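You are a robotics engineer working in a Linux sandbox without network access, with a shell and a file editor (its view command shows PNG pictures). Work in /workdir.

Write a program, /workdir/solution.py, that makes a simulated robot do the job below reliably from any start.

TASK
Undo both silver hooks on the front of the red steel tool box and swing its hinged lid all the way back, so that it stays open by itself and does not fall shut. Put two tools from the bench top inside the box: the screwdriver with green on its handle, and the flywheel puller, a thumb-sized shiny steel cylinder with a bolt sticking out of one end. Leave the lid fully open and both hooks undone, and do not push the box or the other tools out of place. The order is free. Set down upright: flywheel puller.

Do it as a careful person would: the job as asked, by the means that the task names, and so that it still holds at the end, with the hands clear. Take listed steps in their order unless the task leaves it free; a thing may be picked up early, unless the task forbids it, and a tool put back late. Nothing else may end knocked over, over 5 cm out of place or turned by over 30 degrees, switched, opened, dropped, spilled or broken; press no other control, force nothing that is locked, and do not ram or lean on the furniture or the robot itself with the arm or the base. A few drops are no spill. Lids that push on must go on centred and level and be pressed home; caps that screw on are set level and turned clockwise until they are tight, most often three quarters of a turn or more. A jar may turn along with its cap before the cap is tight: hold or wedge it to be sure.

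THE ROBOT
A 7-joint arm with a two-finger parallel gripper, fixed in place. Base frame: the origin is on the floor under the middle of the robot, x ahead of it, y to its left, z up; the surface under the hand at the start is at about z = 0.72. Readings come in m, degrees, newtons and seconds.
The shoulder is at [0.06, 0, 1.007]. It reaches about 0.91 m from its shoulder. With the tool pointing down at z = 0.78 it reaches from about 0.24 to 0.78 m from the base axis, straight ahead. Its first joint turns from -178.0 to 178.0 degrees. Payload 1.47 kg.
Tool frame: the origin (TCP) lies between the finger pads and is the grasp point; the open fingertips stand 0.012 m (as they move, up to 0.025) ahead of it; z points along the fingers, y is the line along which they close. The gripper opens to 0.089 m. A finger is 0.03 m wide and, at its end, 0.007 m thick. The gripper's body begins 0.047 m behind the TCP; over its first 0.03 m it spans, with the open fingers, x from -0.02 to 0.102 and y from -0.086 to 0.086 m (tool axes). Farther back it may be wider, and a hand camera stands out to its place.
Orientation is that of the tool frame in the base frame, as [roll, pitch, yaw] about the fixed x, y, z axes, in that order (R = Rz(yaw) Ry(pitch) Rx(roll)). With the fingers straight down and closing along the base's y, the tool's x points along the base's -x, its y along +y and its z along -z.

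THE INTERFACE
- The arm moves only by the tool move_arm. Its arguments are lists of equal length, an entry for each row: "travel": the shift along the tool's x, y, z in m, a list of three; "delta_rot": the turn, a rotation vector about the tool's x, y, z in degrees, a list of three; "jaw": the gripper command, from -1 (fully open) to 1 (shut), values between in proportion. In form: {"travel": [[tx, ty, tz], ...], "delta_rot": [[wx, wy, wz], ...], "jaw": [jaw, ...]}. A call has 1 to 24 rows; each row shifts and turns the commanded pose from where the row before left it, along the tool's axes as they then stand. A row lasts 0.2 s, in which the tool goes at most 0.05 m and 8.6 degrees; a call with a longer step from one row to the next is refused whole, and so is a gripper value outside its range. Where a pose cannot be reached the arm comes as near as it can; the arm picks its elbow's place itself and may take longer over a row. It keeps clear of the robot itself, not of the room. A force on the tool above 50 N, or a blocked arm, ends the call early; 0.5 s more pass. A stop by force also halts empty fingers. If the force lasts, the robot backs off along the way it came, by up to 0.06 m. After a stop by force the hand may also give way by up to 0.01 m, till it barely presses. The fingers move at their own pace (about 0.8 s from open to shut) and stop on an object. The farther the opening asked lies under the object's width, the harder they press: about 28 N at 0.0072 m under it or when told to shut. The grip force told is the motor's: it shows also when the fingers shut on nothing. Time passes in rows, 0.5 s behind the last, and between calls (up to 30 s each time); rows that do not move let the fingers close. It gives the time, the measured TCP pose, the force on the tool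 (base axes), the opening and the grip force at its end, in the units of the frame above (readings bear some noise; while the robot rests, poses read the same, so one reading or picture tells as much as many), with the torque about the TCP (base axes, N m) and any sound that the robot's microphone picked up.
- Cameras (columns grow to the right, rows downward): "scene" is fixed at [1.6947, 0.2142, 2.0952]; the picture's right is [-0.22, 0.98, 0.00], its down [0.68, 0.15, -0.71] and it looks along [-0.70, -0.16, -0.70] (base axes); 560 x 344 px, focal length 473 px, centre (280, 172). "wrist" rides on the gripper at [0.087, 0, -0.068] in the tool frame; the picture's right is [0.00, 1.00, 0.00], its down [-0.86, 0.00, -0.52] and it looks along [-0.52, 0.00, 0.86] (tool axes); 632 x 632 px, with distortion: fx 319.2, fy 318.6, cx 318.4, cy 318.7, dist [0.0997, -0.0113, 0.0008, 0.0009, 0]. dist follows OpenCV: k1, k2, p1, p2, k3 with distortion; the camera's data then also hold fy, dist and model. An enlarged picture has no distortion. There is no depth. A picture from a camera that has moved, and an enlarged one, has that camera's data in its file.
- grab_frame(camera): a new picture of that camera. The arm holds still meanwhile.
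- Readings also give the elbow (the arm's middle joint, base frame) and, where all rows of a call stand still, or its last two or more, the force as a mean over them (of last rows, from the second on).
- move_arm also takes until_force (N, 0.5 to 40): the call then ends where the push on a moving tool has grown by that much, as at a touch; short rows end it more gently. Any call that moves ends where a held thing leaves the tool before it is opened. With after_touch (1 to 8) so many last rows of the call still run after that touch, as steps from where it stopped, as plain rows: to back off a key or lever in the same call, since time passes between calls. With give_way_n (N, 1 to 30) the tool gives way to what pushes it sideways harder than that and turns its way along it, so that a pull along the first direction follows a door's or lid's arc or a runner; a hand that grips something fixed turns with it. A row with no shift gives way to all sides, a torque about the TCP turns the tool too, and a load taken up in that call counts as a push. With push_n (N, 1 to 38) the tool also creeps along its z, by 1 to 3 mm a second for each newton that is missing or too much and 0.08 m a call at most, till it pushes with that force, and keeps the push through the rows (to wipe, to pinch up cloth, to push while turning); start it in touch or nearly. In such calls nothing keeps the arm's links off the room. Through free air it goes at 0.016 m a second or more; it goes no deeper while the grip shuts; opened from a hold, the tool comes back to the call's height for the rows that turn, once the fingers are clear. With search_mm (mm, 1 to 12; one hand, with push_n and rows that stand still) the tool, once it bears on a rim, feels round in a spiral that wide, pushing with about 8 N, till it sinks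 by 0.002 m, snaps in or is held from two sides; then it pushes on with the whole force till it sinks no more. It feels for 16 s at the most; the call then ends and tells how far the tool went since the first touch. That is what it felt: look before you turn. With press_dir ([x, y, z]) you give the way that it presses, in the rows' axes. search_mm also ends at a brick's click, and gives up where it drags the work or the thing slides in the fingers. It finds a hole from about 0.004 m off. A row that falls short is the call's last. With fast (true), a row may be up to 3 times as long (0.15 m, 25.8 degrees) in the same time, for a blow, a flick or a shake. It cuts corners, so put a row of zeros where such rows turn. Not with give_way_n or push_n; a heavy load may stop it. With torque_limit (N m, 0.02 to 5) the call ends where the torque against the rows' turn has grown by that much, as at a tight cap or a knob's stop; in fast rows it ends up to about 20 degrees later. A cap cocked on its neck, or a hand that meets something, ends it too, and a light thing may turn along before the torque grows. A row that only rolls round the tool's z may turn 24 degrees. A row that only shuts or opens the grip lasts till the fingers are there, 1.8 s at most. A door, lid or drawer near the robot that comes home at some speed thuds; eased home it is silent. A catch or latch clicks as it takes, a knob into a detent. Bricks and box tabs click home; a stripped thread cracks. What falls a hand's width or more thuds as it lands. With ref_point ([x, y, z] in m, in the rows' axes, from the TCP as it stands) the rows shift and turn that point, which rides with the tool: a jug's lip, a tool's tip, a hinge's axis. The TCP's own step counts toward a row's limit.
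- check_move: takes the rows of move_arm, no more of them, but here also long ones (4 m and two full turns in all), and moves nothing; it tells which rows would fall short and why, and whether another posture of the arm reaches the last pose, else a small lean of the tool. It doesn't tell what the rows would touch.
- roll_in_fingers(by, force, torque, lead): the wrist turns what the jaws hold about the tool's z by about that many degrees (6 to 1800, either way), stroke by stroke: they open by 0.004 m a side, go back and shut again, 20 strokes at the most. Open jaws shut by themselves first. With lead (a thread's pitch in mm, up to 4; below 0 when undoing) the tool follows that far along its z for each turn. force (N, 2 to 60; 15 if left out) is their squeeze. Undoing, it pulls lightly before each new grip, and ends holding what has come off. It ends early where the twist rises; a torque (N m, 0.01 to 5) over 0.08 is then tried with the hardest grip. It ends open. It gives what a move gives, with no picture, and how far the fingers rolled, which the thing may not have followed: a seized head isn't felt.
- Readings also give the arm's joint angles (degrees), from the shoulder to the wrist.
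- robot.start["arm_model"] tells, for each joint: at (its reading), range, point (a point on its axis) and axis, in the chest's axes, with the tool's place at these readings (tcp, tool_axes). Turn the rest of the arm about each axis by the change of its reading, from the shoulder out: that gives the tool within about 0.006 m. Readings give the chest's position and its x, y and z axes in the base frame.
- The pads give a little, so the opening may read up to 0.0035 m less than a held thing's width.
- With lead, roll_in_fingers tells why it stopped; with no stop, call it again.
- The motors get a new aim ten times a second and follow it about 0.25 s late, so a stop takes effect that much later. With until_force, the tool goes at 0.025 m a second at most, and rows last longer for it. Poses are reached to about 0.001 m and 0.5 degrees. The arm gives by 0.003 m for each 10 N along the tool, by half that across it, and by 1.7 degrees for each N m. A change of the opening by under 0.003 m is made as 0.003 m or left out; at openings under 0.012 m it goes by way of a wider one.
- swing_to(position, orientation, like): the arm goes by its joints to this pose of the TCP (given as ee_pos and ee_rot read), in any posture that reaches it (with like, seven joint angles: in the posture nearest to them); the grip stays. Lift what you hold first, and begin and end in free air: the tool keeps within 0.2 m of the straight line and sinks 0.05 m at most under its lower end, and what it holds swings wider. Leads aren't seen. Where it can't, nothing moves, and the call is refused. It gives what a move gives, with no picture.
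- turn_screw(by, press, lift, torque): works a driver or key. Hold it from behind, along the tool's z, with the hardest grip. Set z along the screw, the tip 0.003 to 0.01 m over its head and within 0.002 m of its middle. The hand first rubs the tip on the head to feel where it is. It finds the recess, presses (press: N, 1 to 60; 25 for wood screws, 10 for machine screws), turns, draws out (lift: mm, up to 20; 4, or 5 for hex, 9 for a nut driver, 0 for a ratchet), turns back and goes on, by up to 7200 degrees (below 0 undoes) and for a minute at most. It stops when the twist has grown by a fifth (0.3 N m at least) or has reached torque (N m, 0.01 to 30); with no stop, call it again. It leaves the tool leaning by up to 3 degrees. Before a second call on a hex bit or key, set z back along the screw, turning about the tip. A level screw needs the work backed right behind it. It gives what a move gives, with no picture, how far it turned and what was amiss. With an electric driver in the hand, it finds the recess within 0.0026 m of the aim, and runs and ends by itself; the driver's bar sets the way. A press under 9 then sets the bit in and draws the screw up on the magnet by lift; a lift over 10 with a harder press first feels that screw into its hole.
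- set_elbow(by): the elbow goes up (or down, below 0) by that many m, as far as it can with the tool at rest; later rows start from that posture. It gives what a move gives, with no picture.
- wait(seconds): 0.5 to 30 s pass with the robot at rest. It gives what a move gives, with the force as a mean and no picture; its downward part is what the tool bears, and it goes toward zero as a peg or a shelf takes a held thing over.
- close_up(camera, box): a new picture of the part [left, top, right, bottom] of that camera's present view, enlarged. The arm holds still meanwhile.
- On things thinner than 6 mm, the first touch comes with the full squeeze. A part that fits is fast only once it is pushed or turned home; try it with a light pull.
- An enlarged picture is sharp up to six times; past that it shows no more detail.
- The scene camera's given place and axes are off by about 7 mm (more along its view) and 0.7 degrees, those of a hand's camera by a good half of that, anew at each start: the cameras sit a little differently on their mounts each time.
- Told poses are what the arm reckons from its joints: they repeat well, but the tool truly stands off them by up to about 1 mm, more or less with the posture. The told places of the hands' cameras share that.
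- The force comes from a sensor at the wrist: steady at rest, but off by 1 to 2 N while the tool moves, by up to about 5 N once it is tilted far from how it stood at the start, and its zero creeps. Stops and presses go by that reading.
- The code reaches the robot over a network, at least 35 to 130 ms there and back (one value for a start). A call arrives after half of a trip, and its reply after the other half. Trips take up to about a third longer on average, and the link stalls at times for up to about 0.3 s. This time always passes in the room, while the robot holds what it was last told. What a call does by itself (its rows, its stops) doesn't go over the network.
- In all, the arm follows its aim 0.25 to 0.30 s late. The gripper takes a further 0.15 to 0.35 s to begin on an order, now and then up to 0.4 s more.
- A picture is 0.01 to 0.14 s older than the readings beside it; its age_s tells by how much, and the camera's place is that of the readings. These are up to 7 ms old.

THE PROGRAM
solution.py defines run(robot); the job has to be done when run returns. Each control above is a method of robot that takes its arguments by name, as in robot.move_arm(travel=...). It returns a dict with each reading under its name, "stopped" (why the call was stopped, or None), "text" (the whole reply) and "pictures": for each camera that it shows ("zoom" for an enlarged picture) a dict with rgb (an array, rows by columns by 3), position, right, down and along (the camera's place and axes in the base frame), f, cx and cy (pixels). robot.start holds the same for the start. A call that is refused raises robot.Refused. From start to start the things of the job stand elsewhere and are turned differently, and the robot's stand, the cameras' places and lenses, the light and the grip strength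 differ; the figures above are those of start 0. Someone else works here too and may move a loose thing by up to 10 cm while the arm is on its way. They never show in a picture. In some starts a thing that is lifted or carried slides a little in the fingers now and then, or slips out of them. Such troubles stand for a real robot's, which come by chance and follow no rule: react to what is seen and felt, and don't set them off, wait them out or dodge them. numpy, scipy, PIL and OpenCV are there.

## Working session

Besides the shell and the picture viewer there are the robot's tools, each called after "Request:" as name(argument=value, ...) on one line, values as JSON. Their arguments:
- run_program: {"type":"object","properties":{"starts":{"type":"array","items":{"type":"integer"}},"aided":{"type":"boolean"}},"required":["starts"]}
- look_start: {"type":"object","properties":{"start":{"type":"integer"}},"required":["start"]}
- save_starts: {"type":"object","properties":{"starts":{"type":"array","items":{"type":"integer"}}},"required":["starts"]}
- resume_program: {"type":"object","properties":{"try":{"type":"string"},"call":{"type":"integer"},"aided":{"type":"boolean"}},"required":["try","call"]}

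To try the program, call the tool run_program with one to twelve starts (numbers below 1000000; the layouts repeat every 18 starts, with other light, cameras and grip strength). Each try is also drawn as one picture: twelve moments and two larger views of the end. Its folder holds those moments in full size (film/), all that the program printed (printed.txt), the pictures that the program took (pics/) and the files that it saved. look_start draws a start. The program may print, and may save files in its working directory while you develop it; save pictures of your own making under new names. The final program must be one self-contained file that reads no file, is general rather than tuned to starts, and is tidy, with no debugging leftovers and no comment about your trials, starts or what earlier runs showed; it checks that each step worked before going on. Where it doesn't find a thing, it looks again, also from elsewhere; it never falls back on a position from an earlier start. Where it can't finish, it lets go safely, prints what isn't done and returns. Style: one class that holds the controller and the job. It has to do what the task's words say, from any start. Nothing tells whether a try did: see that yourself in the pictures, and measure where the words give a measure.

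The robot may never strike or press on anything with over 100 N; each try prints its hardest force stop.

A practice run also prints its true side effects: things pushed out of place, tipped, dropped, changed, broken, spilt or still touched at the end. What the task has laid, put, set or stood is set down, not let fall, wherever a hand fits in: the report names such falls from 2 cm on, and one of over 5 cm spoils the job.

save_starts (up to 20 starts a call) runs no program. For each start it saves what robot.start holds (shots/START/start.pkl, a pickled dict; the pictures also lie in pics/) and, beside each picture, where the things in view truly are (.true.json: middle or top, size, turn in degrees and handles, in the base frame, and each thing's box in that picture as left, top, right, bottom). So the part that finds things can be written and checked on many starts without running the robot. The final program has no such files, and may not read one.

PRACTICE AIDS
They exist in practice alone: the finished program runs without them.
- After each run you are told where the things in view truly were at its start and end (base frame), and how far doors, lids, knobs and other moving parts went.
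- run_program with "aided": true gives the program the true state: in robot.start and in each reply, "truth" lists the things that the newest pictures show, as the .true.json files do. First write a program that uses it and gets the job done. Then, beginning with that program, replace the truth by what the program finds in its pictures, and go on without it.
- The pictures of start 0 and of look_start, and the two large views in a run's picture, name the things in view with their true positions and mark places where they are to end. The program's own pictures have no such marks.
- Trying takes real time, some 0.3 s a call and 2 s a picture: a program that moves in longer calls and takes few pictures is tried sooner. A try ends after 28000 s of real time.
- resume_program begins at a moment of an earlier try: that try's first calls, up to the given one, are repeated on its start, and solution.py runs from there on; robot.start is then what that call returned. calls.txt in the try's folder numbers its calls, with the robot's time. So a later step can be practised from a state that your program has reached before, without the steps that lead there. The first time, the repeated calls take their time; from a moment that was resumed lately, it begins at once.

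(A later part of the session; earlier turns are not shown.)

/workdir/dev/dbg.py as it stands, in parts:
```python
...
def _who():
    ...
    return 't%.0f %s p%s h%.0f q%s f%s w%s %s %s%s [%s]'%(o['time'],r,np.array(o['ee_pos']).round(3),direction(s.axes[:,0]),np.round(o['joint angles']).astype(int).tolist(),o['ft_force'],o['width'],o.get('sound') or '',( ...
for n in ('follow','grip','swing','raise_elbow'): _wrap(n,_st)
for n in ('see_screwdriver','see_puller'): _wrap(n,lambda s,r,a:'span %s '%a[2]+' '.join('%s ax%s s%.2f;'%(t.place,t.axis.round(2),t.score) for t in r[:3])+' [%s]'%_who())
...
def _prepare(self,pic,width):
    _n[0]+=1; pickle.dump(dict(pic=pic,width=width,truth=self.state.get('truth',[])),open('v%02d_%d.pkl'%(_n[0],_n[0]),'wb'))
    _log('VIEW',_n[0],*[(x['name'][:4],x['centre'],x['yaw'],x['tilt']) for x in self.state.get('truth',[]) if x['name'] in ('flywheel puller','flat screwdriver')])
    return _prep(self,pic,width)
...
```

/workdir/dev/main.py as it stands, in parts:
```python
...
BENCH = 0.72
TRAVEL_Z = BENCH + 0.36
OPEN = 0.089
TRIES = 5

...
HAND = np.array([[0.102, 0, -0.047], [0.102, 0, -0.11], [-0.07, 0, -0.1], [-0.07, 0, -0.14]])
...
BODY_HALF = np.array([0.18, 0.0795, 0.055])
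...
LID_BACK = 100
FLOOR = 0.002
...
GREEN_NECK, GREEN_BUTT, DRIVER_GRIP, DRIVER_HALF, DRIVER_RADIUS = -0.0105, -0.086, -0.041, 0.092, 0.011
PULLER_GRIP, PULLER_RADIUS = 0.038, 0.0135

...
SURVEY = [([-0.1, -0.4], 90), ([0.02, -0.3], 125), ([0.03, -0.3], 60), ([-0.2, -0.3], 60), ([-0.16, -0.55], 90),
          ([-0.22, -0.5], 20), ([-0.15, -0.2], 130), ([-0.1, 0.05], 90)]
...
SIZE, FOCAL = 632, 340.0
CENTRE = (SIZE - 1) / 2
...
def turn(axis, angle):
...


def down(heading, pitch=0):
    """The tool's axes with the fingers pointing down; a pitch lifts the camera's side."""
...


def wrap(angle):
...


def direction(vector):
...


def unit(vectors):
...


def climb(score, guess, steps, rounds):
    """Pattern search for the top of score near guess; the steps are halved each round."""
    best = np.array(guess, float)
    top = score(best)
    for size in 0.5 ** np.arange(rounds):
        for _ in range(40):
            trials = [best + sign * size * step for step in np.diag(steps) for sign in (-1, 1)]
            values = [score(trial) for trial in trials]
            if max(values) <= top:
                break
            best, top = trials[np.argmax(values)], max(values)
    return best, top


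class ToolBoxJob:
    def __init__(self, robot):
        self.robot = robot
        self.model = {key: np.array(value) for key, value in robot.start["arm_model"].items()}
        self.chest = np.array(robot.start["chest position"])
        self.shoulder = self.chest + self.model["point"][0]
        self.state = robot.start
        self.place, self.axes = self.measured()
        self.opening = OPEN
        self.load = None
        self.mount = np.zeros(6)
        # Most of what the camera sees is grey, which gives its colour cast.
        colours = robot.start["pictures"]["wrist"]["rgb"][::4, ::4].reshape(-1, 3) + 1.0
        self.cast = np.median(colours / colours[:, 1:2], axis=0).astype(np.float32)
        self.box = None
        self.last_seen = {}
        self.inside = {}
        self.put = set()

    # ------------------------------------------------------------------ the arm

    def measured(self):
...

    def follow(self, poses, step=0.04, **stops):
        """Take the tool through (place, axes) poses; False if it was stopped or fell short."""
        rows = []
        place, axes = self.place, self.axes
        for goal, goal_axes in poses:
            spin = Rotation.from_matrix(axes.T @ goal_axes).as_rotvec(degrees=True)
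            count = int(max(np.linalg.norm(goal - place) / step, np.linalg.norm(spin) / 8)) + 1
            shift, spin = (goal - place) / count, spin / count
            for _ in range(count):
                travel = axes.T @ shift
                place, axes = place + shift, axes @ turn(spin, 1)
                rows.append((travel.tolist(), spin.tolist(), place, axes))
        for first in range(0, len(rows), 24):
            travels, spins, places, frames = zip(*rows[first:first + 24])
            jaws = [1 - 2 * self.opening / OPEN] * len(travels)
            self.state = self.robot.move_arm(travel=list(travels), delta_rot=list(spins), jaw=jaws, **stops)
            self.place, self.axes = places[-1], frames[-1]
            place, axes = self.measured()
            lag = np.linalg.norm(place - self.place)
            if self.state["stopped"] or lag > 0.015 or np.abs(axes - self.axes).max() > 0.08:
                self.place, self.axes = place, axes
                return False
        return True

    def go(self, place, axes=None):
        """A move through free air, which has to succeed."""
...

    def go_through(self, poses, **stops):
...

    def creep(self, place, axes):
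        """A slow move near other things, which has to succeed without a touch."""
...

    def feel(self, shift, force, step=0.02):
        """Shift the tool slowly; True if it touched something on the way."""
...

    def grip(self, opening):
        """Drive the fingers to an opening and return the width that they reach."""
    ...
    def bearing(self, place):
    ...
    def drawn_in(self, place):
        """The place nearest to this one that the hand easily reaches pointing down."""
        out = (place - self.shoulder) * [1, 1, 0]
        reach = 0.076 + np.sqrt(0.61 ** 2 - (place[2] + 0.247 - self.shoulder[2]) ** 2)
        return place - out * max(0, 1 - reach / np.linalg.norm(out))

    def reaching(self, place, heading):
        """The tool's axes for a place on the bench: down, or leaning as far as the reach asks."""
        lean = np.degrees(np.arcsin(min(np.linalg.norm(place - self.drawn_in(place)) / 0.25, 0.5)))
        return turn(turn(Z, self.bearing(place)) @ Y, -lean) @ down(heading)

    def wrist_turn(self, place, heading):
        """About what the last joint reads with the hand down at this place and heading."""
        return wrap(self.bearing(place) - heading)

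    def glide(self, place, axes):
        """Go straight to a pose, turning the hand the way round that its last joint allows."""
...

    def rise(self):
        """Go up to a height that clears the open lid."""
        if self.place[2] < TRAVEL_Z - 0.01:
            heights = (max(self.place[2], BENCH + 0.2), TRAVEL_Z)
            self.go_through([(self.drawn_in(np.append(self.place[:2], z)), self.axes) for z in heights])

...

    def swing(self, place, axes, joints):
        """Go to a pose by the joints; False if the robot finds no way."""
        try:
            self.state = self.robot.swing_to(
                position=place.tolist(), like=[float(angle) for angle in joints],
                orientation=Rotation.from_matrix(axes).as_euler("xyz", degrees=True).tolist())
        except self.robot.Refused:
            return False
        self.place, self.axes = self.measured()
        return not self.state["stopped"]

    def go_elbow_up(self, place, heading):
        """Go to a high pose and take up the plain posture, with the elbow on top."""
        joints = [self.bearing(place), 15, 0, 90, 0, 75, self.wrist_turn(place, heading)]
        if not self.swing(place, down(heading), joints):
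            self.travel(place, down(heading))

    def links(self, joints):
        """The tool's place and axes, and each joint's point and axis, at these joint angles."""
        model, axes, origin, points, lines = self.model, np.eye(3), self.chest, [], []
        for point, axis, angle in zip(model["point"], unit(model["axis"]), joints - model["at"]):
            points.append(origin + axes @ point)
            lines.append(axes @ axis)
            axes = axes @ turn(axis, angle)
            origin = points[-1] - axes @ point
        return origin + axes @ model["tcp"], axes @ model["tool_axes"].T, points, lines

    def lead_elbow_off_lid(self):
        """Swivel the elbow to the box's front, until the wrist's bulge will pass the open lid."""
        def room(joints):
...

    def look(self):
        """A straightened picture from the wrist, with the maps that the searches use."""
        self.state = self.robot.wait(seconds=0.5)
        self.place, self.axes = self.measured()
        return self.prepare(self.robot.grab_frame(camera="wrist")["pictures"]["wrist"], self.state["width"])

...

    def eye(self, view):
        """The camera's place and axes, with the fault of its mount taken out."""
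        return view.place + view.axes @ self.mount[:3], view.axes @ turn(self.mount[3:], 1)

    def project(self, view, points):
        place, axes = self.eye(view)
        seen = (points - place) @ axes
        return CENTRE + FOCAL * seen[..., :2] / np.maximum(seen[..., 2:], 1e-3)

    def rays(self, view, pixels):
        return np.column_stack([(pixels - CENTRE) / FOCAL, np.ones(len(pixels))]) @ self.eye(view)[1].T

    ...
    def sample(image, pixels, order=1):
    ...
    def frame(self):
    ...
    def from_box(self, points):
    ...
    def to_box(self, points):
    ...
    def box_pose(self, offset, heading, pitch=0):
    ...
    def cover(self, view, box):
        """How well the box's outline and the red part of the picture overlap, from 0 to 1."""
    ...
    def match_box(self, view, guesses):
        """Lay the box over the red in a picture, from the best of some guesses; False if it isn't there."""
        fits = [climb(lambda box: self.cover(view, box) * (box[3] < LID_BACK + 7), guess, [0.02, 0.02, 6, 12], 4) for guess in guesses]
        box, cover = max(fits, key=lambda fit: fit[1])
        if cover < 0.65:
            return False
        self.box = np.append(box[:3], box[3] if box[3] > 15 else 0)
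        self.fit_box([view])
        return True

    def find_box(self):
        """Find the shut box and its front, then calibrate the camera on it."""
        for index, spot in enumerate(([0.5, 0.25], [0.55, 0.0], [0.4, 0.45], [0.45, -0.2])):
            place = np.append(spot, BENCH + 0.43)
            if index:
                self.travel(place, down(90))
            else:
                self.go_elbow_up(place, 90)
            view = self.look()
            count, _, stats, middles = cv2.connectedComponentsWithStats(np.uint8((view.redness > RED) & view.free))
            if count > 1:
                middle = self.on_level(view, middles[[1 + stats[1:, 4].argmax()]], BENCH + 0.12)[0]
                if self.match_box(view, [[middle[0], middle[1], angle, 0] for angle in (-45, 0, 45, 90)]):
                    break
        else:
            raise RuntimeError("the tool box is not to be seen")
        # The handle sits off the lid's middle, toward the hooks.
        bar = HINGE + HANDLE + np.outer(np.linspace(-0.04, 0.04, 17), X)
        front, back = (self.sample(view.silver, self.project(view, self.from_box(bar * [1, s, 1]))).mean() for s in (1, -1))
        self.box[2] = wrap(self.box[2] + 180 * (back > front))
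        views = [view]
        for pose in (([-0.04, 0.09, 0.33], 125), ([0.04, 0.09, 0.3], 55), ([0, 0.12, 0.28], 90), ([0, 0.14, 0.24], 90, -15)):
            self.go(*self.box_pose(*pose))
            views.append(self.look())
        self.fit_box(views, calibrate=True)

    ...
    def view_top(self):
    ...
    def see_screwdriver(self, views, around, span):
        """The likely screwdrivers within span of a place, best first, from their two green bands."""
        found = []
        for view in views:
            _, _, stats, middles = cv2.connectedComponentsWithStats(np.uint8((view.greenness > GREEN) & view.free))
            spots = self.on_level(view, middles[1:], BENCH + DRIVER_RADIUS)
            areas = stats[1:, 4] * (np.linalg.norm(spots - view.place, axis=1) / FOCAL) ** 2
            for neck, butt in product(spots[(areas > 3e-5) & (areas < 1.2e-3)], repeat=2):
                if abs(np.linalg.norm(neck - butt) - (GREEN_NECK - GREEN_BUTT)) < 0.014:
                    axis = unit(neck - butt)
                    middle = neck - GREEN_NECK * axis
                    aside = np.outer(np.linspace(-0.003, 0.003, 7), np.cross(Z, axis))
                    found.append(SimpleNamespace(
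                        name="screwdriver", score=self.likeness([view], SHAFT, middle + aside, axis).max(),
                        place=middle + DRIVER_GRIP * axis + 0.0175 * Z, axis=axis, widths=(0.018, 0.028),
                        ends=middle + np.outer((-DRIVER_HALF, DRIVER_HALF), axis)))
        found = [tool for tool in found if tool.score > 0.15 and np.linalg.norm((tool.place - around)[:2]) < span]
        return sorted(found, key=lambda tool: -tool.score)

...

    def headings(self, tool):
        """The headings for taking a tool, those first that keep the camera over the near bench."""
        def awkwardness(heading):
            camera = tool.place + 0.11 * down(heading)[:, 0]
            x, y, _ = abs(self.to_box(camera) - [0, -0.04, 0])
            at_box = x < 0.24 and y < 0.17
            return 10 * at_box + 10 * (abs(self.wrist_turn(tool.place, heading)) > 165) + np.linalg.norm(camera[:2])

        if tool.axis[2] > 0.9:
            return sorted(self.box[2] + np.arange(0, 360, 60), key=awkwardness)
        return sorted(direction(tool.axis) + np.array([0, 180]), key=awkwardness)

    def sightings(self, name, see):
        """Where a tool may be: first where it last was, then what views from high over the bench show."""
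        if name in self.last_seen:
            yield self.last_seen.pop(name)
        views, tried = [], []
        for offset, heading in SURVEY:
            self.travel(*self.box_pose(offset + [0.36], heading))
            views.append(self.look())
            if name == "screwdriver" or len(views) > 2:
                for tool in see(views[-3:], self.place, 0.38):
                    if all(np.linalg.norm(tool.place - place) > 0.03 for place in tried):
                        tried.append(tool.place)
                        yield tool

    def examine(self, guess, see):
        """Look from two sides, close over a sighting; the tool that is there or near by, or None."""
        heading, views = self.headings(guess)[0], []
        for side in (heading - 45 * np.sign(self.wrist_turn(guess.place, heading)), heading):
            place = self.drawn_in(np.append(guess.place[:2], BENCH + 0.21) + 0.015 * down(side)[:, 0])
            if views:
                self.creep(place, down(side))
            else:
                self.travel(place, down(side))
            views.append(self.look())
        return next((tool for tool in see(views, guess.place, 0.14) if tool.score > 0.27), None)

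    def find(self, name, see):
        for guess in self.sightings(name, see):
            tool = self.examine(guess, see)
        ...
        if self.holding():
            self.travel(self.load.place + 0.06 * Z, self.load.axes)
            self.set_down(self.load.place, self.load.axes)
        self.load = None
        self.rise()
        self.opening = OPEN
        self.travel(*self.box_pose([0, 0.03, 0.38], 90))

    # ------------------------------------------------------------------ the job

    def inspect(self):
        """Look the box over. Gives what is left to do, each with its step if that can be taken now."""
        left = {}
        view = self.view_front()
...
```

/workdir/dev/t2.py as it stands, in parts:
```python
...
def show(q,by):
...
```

View /tmp/m.png

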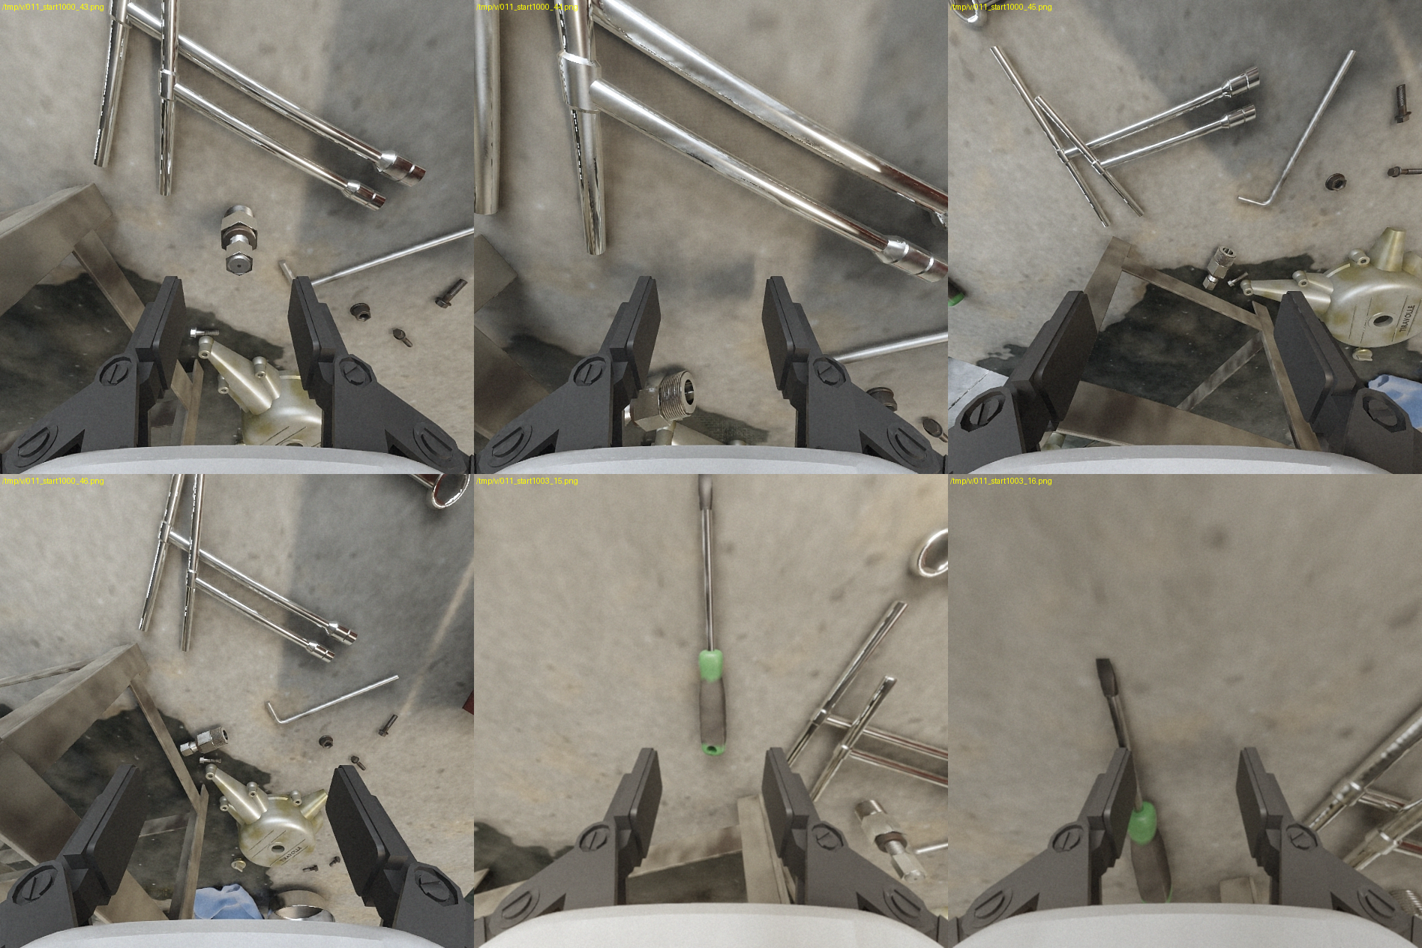

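```bash
cd /workdir && df -h . | tail -1 && python3 - <<'E'
s=open('dev/main.py').read()
def rep(a,b):
    global s
    assert s.count(a)==1,(s.count(a),a)
    s=s.replace(a,b)
def between(a,b,new):
    global s
    i=s.index(a); k=s.index(b,i) if b else len(s)
    s=s[:i]+new+s[k:]
rep('np.sqrt(0.61 ** 2','np.sqrt(0.625 ** 2')
between('    def reaching(self','    def wrist_turn','')
between('    def rise(self)','    def swing(self','''    def shift_to(self, place, axes):
        """Go to a pose through free air and take up the plain posture there, with the elbow on top."""
        joints = [self.bearing(place), 15, 0, 90, 0, 75, self.wrist_turn(place, direction(axes[:, 0]))]
        if not self.swing(place, axes, joints):
            self.glide(place, axes)
            self.state = self.robot.set_elbow(by=0.2)

    def rise(self):
        """Go up to a height that clears the open lid, and open an empty hand."""
        if self.place[2] < TRAVEL_Z - 0.01:
            heights = (max(self.place[2], CLOSE_Z), TRAVEL_Z)
            self.go_through([(self.drawn_in(np.append(self.place[:2], z)), self.axes) for z in heights])
        if self.load is None and self.opening < OPEN:
            self.grip(OPEN)

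    def travel(self, place, axes):
        """Go to a pose by way of that height."""
        self.rise()
        self.shift_to(self.drawn_in(np.append(place[:2], max(TRAVEL_Z, place[2]))), axes)
        if place[2] < CLOSE_Z - 0.01:
            self.creep(self.drawn_in(np.append(place[:2], CLOSE_Z)), axes)
        if np.linalg.norm(place - self.place) > 0.004:
            self.creep(place, axes)

''')
rep('''        self.place, self.axes = self.measured()
        return not self.state["stopped"]
''','''        self.place, self.axes = self.measured()
        if self.state["stopped"]:
            raise RuntimeError(self.state["stopped"])
        return True
''')
between('    def go_elbow_up','    def links','')
rep('''            if index:
                self.travel(place, down(90))
            else:
                self.go_elbow_up(place, 90)
''','''            self.travel(place, down(90))
''')
rep('for index, spot in enumerate(([0.5, 0.25], [0.55, 0.0], [0.4, 0.45], [0.45, -0.2])):','for spot in ([0.5, 0.25], [0.55, 0.0], [0.4, 0.45], [0.45, -0.2]):')
rep('TRAVEL_Z = BENCH + 0.36\n','TRAVEL_Z = BENCH + 0.36\nCLOSE_Z = BENCH + 0.235\n')
# camera
between('    def look(self)','    def eye(self','''    def look(self, at=None, span=0.15):
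        """A picture from the wrist, or an enlarged one of what lies within span of a place."""
        self.rest()
        if at is None:
            return self.prepare(self.robot.grab_frame(camera="wrist")["pictures"]["wrist"], self.state["width"])
        seen = ((at - self.place) @ self.axes - self.lens_place) @ self.lens_axes
        half = min(self.lens["f"] * span / seen[2], CENTRE)
        middle = np.clip(CENTRE + self.lens["f"] * seen[:2] / seen[2], half, SIZE - half)
        box = np.r_[middle - half, middle + half].astype(int).tolist()
        return self.prepare(self.robot.close_up(camera="wrist", box=box)["pictures"]["zoom"], self.state["width"])

    def prepare(self, picture, width):
        """A straightened picture, with the maps that the searches use."""
        rgb, focal, centre, whole = picture["rgb"], picture["f"], np.array([picture["cx"], picture["cy"]]), True
        if "dist" in picture:
            lens = np.array([[focal, 0, centre[0]], [0, picture["fy"], centre[1]], [0, 0, 1]])
            ideal = np.array([[FOCAL, 0, CENTRE], [0, FOCAL, CENTRE], [0, 0, 1]])
            maps = cv2.initUndistortRectifyMap(lens, np.array(picture["dist"]), None, ideal, (SIZE, SIZE), cv2.CV_32FC1)
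            rgb, focal, centre = cv2.remap(rgb, *maps, cv2.INTER_CUBIC, borderMode=cv2.BORDER_REPLICATE), FOCAL, ideal[:2, 2]
            whole = (np.minimum(*maps) > 2) & (np.maximum(*maps) < SIZE - 3)
        red, green, blue = cv2.split(cv2.GaussianBlur(rgb / self.cast, (0, 0), 0.7))
        total = red + green + blue + 30
        # Edge directions as doubled angles: clutter cancels, and it is all one which side is brighter.
        shade = np.log(total + 30)
        slope = (cv2.Sobel(shade, -1, 1, 0) + 1j * cv2.Sobel(shade, -1, 0, 1)) / 8
        edges = slope ** 2 / (abs(slope) ** 2 + 0.02 ** 2)
        edges = cv2.GaussianBlur(edges.real, (0, 0), 1.2) + 1j * cv2.GaussianBlur(edges.imag, (0, 0), 1.2)
        rows, columns = (np.indices(shade.shape) - centre[::-1, None, None]) / focal
        free = whole & ((rows < 0.09 + 0.06 * (width > 0.08)) | ((rows < 0.68) & (abs(columns) < width / 0.28)))
        return SimpleNamespace(
            grey=cv2.cvtColor(rgb, cv2.COLOR_RGB2GRAY), paint=red - green, silver=green, edges=edges, free=free,
            redness=(red - green) / total, greenness=(green - np.maximum(red, blue)) / total,
            focal=focal, centre=centre, place=np.array(picture["position"]), axes=camera_axes(picture))

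''')
rep('return CENTRE + FOCAL * seen[..., :2]','return view.centre + view.focal * seen[..., :2]')
rep('(pixels - CENTRE) / FOCAL, np.ones','(pixels - view.centre) / view.focal, np.ones')
rep('axis=1) / FOCAL) ** 2','axis=1) / view.focal) ** 2')
rep('def climb(','''def camera_axes(picture):
    return Rotation.from_matrix(np.column_stack([picture[key] for key in ("right", "down", "along")])).as_matrix()


def climb(''')
rep('''        colours = robot.start["pictures"]["wrist"]["rgb"][::4, ::4]''','''        colours = self.lens["rgb"][::4, ::4]''')
rep('''        self.mount = np.zeros(6)
''','''        self.lens = robot.start["pictures"]["wrist"]
        self.lens_place, self.lens_axes = (self.lens["position"] - self.place) @ self.axes, self.axes.T @ camera_axes(self.lens)
        self.mount = np.zeros(6)
''')
rep('''    def follow(self''','''    def rest(self):
        self.state = self.robot.wait(seconds=0.5)
        self.place, self.axes = self.measured()

    def follow(self''')
rep('''        fits = [climb(lambda box: self.cover(view, box) * (box[3] < LID_BACK + 7), guess, [0.02, 0.02, 6, 12], 4) for guess in guesses]''',
'''        fits = [climb(lambda box: self.cover(view, box) * (0 <= box[3] < LID_BACK + 7), guess, [0.02, 0.02, 6, 12], 4) for guess in guesses]''')
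rep('''                        place=middle + DRIVER_GRIP * axis + 0.0175 * Z, axis=axis,''','''                        place=middle + DRIVER_GRIP * axis, axis=axis,''')
rep('PULLER_GRIP, PULLER_RADIUS = 0.038, 0.0135','PULLER_GRIP, PULLER_RADIUS = 0.028, 0.0135')
between('    def headings(self','    # ------------------------------------------------------------------ the job','''    def headings(self, tool):
        """The headings for taking a tool, those first that keep the camera over the near bench."""
        def awkwardness(heading):
            camera = tool.place + 0.11 * down(heading)[:, 0]
            x, y, _ = abs(self.to_box(camera) - [0, -0.04, 0])
            at_box = x < 0.24 and y < 0.17
            return 10 * at_box + 10 * (abs(self.wrist_turn(tool.place, heading)) > 165) + np.linalg.norm(camera[:2])

        if tool.axis[2] > 0.9:
            return sorted(self.box[2] + np.arange(0, 360, 60), key=awkwardness)
        return sorted(direction(tool.axis) + np.array([0, 180]), key=awkwardness)

    def grasps(self, tool):
        """The tool's axes for taking a thing, best first: they lean for reach, and then aside for room."""
        beyond = np.linalg.norm(tool.place - self.drawn_in(tool.place))
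        outward = turn(turn(Z, self.bearing(tool.place)) @ Y, -np.degrees(np.arcsin(min(beyond / 0.24, 0.5))))
        return [turn(self.frame()[:, 0], aside) @ outward @ down(heading)
                for heading in self.headings(tool)[:2] for aside in (0, -18)]

    @staticmethod
    def grip_place(tool, axes):
        """Where the TCP goes to hold a thing as deep as the fingertips stay off the bench."""
        tips = 0.012 * abs(axes[2, 0]) + 0.029 * abs(axes[2, 1]) - 0.025 * axes[2, 2]
        return tool.place - max(0.01, (BENCH + 0.0035 + tips - tool.place[2]) / -axes[2, 2]) * axes[:, 2]

    def sightings(self, name, see):
        """Where a tool may be: first where it last was, then what views from high over the bench show."""
        if name in self.last_seen:
            yield self.last_seen.pop(name)
        views, tried = [], []
        for offset, heading in SURVEY:
            self.travel(*self.box_pose(offset + [0.36], heading))
            views.append(self.look())
            if name == "screwdriver" or len(views) > 2:
                for tool in see(views[-3:], self.place, 0.38):
                    if all(np.linalg.norm(tool.place - place) > 0.03 for place in tried):
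                        tried.append(tool.place)
                        yield tool

    def examine(self, guess, see):
        """Look from two sides, close over a sighting; the tool that is there or near by, or None."""
        heading, views = self.headings(guess)[0], []
        for side in (heading + 50 * np.sign(self.wrist_turn(guess.place, heading)), heading):
            place = self.drawn_in(np.append(guess.place[:2], CLOSE_Z) + 0.015 * down(side)[:, 0])
            (self.shift_to if views else self.travel)(place, down(side))
            views.append(self.look())
        return next((tool for tool in see(views, guess.place, 0.14) if tool.score > 0.27), None)

    def find(self, name, see):
        for guess in self.sightings(name, see):
            tool = self.examine(guess, see)
            if tool and np.linalg.norm(tool.place - guess.place) > 0.02:
                tool = self.examine(tool, see)
            if tool:
                self.last_seen[name] = tool
                return tool
        raise RuntimeError(f"the {name} is not to be seen")

    def still_there(self, tool, see, within):
        """The tool as it is seen now, if it has stayed as it was; else None."""
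        seen = next(iter(see([self.look()], tool.place, 0.02)), None)
        if seen and seen.score > 0.25 and seen.axis @ tool.axis > 0.97 and np.linalg.norm(seen.place - tool.place) < within:
            return seen

    def take(self, tool, see, axes, wary):
        """Close in on a tool, looking again on the way, shut the fingers on it and lift it; False if that fails."""
        hover = self.grip_place(tool, axes) - 0.08 * axes[:, 2]
        if abs(wrap(direction(self.axes[:, 0]) - direction(axes[:, 0]))) > 30:
            self.travel(self.drawn_in(np.append(hover[:2], CLOSE_Z)), axes)
        self.opening = 0.048
        back = [(self.place, self.axes)]
        seen = self.follow([(hover, axes)], until_force=8) and self.still_there(tool, see, 0.012)
        if seen:
            if seen.axis[2] < 0.9:
                axes = turn(Z, wrap(direction(seen.axis) - direction(tool.axis))) @ axes
            place = self.grip_place(seen, axes)
            back.insert(0, (place - 0.075 * axes[:, 2], axes))
            self.go(*back[0])
            if not self.feel(place - self.place, 5) and (not wary or self.still_there(seen, see, 0.007)):
                if tool.widths[0] < self.grip(0) < tool.widths[1]:
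                    self.load = SimpleNamespace(tool=seen, place=self.place, axes=self.axes)
                else:
                    self.grip(0.048)
        self.go_through(back[:1])
        return self.load is not None

    def holding(self):
        return self.load is not None and self.state["width"] > 0.008

    def load_place(self, spot, axes):
        """Where the TCP is when the load's grip point is at a spot."""
        return spot - axes @ self.load.axes.T @ (self.load.tool.place - self.load.place)

    def pitch_for(self, line):
        """The hand's pitch at which this line of the load, as it was when taken, points up."""
        x, _, z = line @ self.load.axes
        return np.degrees(np.arctan2(x, -z))

    def set_down(self, place, axes):
        """Lower the load from over this pose until it stands, and let go of it."""
        for force in (4, 8):
            touched = self.feel(place - 0.015 * Z - self.place, force, 0.006)
            if self.place[2] < place[2] + 0.005:
                break
        if not (touched and self.holding()) or self.place[2] > place[2] + 0.035:
            raise RuntimeError(f"the {self.load.tool.name} was not set down")
        self.grip(self.state["width"] + 0.013)
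        self.load = None
        self.go(self.place - 0.14 * axes[:, 2])

    def bare_spot(self):
        """The middle of the emptiest patch of bench behind the box."""
        self.travel(*self.box_pose([-0.12, -0.6, 0.36], 90))
        view = self.look()
        spots = self.from_box([(x, y, 0) for x in np.linspace(-0.18, -0.08, 6) for y in np.linspace(-0.66, -0.54, 7)])
        patch = [radius * turn(Z, angle) @ X for radius in np.arange(0.005, 0.12, 0.005) for angle in range(0, 360, 6)]
        return spots[abs(self.sample(view.edges, self.project(view, spots[:, None] + patch))).mean(1).argmin()]

    def move_on_bench(self, spot, axes):
        """Set the load down with its grip point at a spot, and note where it is."""
        tool, place = self.load.tool, self.load_place(spot, axes)
        axis = axes @ self.load.axes.T @ tool.axis
        self.last_seen[tool.name] = SimpleNamespace(place=spot, axis=axis)
        self.set_down(place, axes)

    def clear_away(self):
        """Carry the puller to bare bench; a lying one is laid with its head toward the robot's right."""
        tool, spot = self.load.tool, self.bare_spot()
        axes = turn(Z, self.bearing(spot) - 120 - direction(tool.axis if tool.axis[2] < 0.9 else self.load.axes[:, 0])) @ self.load.axes
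        self.spot = spot + (tool.place[2] - BENCH) * Z
        self.travel(self.load_place(self.spot, axes) + 0.04 * Z, axes)
        self.move_on_bench(self.spot, axes)

    def stand_up(self):
        """Turn the lying puller, taken with the hand leaning over its head, onto its foot."""
        spot = np.append(self.load.tool.place[:2], BENCH + PULLER_GRIP)
        axes = down(self.bearing(spot), self.pitch_for(self.load.tool.axis))
        self.go(np.append(self.place[:2], BENCH + 0.17))
        self.shift_to(self.load_place(spot, axes) + 0.13 * Z, axes)
        self.move_on_bench(spot, axes)

    def pick(self, name, see):
        """Find a tool and lift it off the bench; a puller that lies on its side is stood up first."""
        misses = 0
        for _ in range(10):
            tool = self.find(name, see)
            lies = name == "puller" and tool.axis[2] < 0.9
            ready = lies and self.spot is not None and np.linalg.norm(tool.place - self.spot) < 0.04
            ready = ready and abs(wrap(direction(tool.axis) - self.bearing(tool.place) + 120)) < 40
            axes = down(direction(tool.axis), -30) if ready else self.grasps(tool)[max(0, misses - 1) % 4]
            if not self.take(tool, see, axes, wary=misses < 3):
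                misses += 1
                continue
            misses = 0
            if ready:
                self.stand_up()
            elif lies or (name == "puller" and axes[2, 2] > -0.97):
                self.clear_away()
            else:
                return
        raise RuntimeError(f"the fingers get no hold of the {name}")

    def spot_in_box(self, axes):
        """Where along the box the load goes: to an end, as far as the hand fits, and off the other tool."""
        load = self.load
        points = np.vstack([HAND, (load.tool.ends - load.place) @ load.axes]) @ axes.T @ self.frame()[:, 0]
        spots = np.linspace(-BODY_HALF[0] - points.min(), BODY_HALF[0] - 0.02 - points.max(), 20)
        if load.tool.name == "screwdriver":
            return spots[-1]
        others = [self.to_box(point)[:2] for tool in self.inside.values() for point in np.linspace(*tool.ends[[0, -1]])]
        return max(spots, key=lambda x: min([0.03] + [np.linalg.norm(other - [x, 0]) for other in others]))

    def put_in_box(self, name, see):
        """Fetch a tool and set it down on the box's middle line, the puller on its foot."""
        self.pick(name, see)
        self.travel(*self.box_pose([0, 0.03, 0.38], 90))
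        self.view_top()
        if not self.holding() or self.box[3] < LID_BACK - 4:
            raise RuntimeError(f"the {name} can't be put in")
        axes = self.frame() @ down(0, self.pitch_for(Z))
        height = self.load_place((FLOOR + self.load.tool.place[2] - BENCH) * Z, axes)[2]
        place = self.from_box([self.spot_in_box(axes), 0, height])
        self.travel(place + 0.13 * Z, axes)
        self.lead_elbow_off_lid()
        self.set_down(place, axes)
        self.last_seen.pop(name)
        self.put.add(name)
        self.withdraw()

    def withdraw(self):
        """Put back what is still held, and bring the open hand high over the box."""
        self.rest()
        if self.holding():
            self.travel(self.load.place + 0.06 * Z, self.load.axes)
            self.set_down(self.load.place, self.load.axes)
        self.load = None
        self.travel(*self.box_pose([0, 0.03, 0.38], 90))

''')
rep('''        self.put = set()
''','''        self.put = set()
        self.spot = None
''')
open('dev/main.py','w').write(s)
d=open('dev/dbg.py').read()
d=d.replace("('follow','grip','swing','raise_elbow')","('follow','grip','swing')")
d=d.replace("pickle.dump(dict(pic=pic,width=width,truth=self.state.get('truth',[]))","pickle.dump(dict(pic={**pic,'rgb':cv2.imencode('.png',pic['rgb'])[1]},width=width,truth=getattr(self,'_truth',None) or self.state.get('truth',[]),box=self.box,mount=self.mount,cast=self.cast,who=_who(),tag=getattr(self,'_tag',''))")
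open('dev/dbg.py','w').write(d)
E
cat > dev/e7.py <<'E'


# ---- aided: lay the puller about, take pictures, stand it up again
def _tp(self):
    T={t['name']:t for t in self._truth}
    if 'flywheel puller' in T:
        t=T['flywheel puller']; c=np.array(t['centre'])
        if t['tilt']<10: a=Z
        elif 'puller bolt' in T: a=unit(np.array(T['puller bolt']['centre'])-c)
        else: return None
        return c-0.0203*a,a
def _see(self,views,around,span):
    r=_tp(self)
    if r is None: return []
    foot,a=r
    if a[2]<.9: a=unit(a*[1,1,0])
    return [SimpleNamespace(name='puller',score=1,place=foot+PULLER_GRIP*a,axis=a,widths=(.024,.033),ends=foot[None])]
class Spy:
    def __init__(s,r): s.r=r; s.job=None
    def __getattr__(s,n):
        f=getattr(s.r,n)
        if n not in ('grab_frame','close_up'): return f
        def w(**k):
            o=f(**k)
            if n=='grab_frame': s.job._truth=o.get('truth',[])
            return o
        return w
def run(robot):
    spy=Spy(robot); j=spy.job=ToolBoxJob(spy); j._truth=[]
    rng=np.random.default_rng(int(abs(robot.start['pictures']['wrist']['rgb'].sum()))%100000)
    j.find_box(); see=partial(_see,j)
    look=ToolBoxJob.look; st=dict(at=None)
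    def look2(at=None,span=.15):
        v=look(j); who=_who()
        if st['at'] is not None and ('examine' in who or 'still_there' in who):
            r=_tp(j)
            if r: look(j,r[0]+.03*r[1]+rng.uniform(-1,1,3)*[.01,.01,0],.14 if 'examine' in who else .05)
        return v
    j.look=look2; st['at']=1
    j.last_seen['puller']=SimpleNamespace(place=j.from_box([.125,-.365,.028]),axis=Z)
    j.pick('screwdriver',j.see_screwdriver) if False else None
    for k in range(3):
        j.pick('puller',see)
        spot=j.from_box([.125,-.365,0])+turn(Z,rng.uniform(-100,130))@X*rng.uniform(.0,.07)
        h=rng.choice([60,100,140,-150]); axes=down(h,rng.choice([-28,35]) if k<2 else 0)
        if np.linalg.norm(spot-j.drawn_in(spot))>0: spot=j.drawn_in(spot+.01*X)-.02*X
        j.travel(j.load_place(spot+.075*Z,axes),axes); j.feel(-.06*Z,3,.006); j.grip(.06); j.load=None; j.go(j.place-.08*axes[:,2])
        j.last_seen['puller']=SimpleNamespace(place=spot,axis=Z)
        for offset,heading in SURVEY[:3]:
            j.travel(*j.box_pose(offset+[.36],heading)); j._tag='survey'; look(j); look(j,j.from_box([.1,-.38,0]),.22); j._tag=''
        print(k,_tp(j))
E
cat dev/main.py dev/dbg.py dev/e7.py > solution.py; python3 -c "
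import ast;ast.parse(open('solution.py').read())"; grep -h -A12 '"engine stand"' runs/011_start1003/pics/*.true.json shots/*/pics/*.true.json 2>/dev/null | head -3 | cut -c1-300
```

```text
/dev/vda        252G  3.3G   78G   4% /
```

Request:
run_program(starts=[5], aided=true)

```text
start 5: the program crashed; ended at 483 s after 296 calls; force stops 0; side effects: puller tipped; tool box lid was not taken as far as it goes; picture: runs/012_start5/film.png
truly, at the start (base frame, m): left tool box hook middle [0.667, 0.3, 0.833], turned to 0.0 degrees (shut 0.0, open 90.0); right tool box hook middle [0.433, 0.3, 0.833], turned to 0.0 degrees (shut 0.0, open 90.0); tool box lid middle [0.55, 0.212, 0.856], turned to -0.0 degrees (shut 0.0, open 100.0); flywheel puller middle [0.675, -0.155, 0.74], turned 180.0 degrees; flat screwdriver middle [0.4, -0.363, 0.731], turned -142.0 degrees; pliers middle [0.432, -0.017, 0.728], turned 70.0 degrees; small ring spanner middle [0.467, -0.049, 0.724], turned 67.0 degrees; long ring spanner middle [0.482, -0.077, 0.724], turned 66.0 degrees
truly, at the end (base frame, m): left tool box hook middle [0.667, 0.3, 0.833], turned to 0.0 degrees (shut 0.0, open 90.0); right tool box hook middle [0.433, 0.3, 0.833], turned to 0.0 degrees (shut 0.0, open 90.0); tool box lid middle [0.55, 0.212, 0.856], turned to -0.0 degrees (shut 0.0, open 100.0); flywheel puller middle [0.686, -0.067, 0.734], turned -170.0 degrees; flat screwdriver middle [0.4, -0.363, 0.731], turned -142.0 degrees; puller spindle middle [0.683, -0.052, 0.734], slid to 0.0 (shut 0.0, open 0.006); puller bolt middle [0.68, -0.029, 0.734], turned to 0.0 degrees (shut 0.0, open 1440.0); bent holding rod middle [0.706, -0.039, 0.723], turned 118.0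 degrees; flywheel nut middle [0.785, -0.025, 0.725], turned -160.0 degrees; short t-spanner middle [0.614, -0.133, 0.73], turned 153.0 degrees; cover bolt middle [0.754, 0.05, 0.724], turned -116.0 degrees; long t-spanner middle [0.592, -0.125, 0.727], turned 155.0 degrees; cover bolt middle [0.824, 0.029, 0.724], turned -39.0 degrees; long ring spanner middle [0.482, -0.077, 0.724], turned 66.0 degrees; small ring spanner middle [0.467, -0.049, 0.724], turned 67.0 degrees; pliers middle [0.432, -0.017, 0.728], turned 70.0 degrees
truly, parts that move: left tool box hook turns from 0 (shut) to 90 (open) degrees: 0 at the start, 0 to 0 on the way, 0 at the end; right tool box hook turns from 0 (shut) to 90 (open) degrees: 0 at the start, 0 to 0 on the way, 0 at the end; tool box lid turns from 0 (shut) to 100 (open) degrees: -0 at the start, -0 to -0 on the way, -0 at the end; puller bolt turns from 0 (shut) to 1440 (open) degrees: 0 at the start, 0 to 0 on the way, 0 at the end; puller spindle slides from 0 (shut) to 6 (open) mm: 0 at the start, 0 to 0 on the way, 0 at the end; stator lead root turns from -70 (shut) to 70 (open) degrees: 0 at the start, 0 to 0 on the way, 0 at the end
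0 (array([ 0.6892, -0.0871,  0.734 ]), array([-0.156 ,  0.9878,  0.    ]))
Traceback (most recent call last):
  File "solution.py", line 901, in run
    j.pick('puller',see)
    ~~~~~~^^^^^^^^^^^^^^
  File "solution.py", line 741, in pick
    raise RuntimeError(f"the fingers get no hold of the {name}")
RuntimeError: the fingers get no hold of the puller
```

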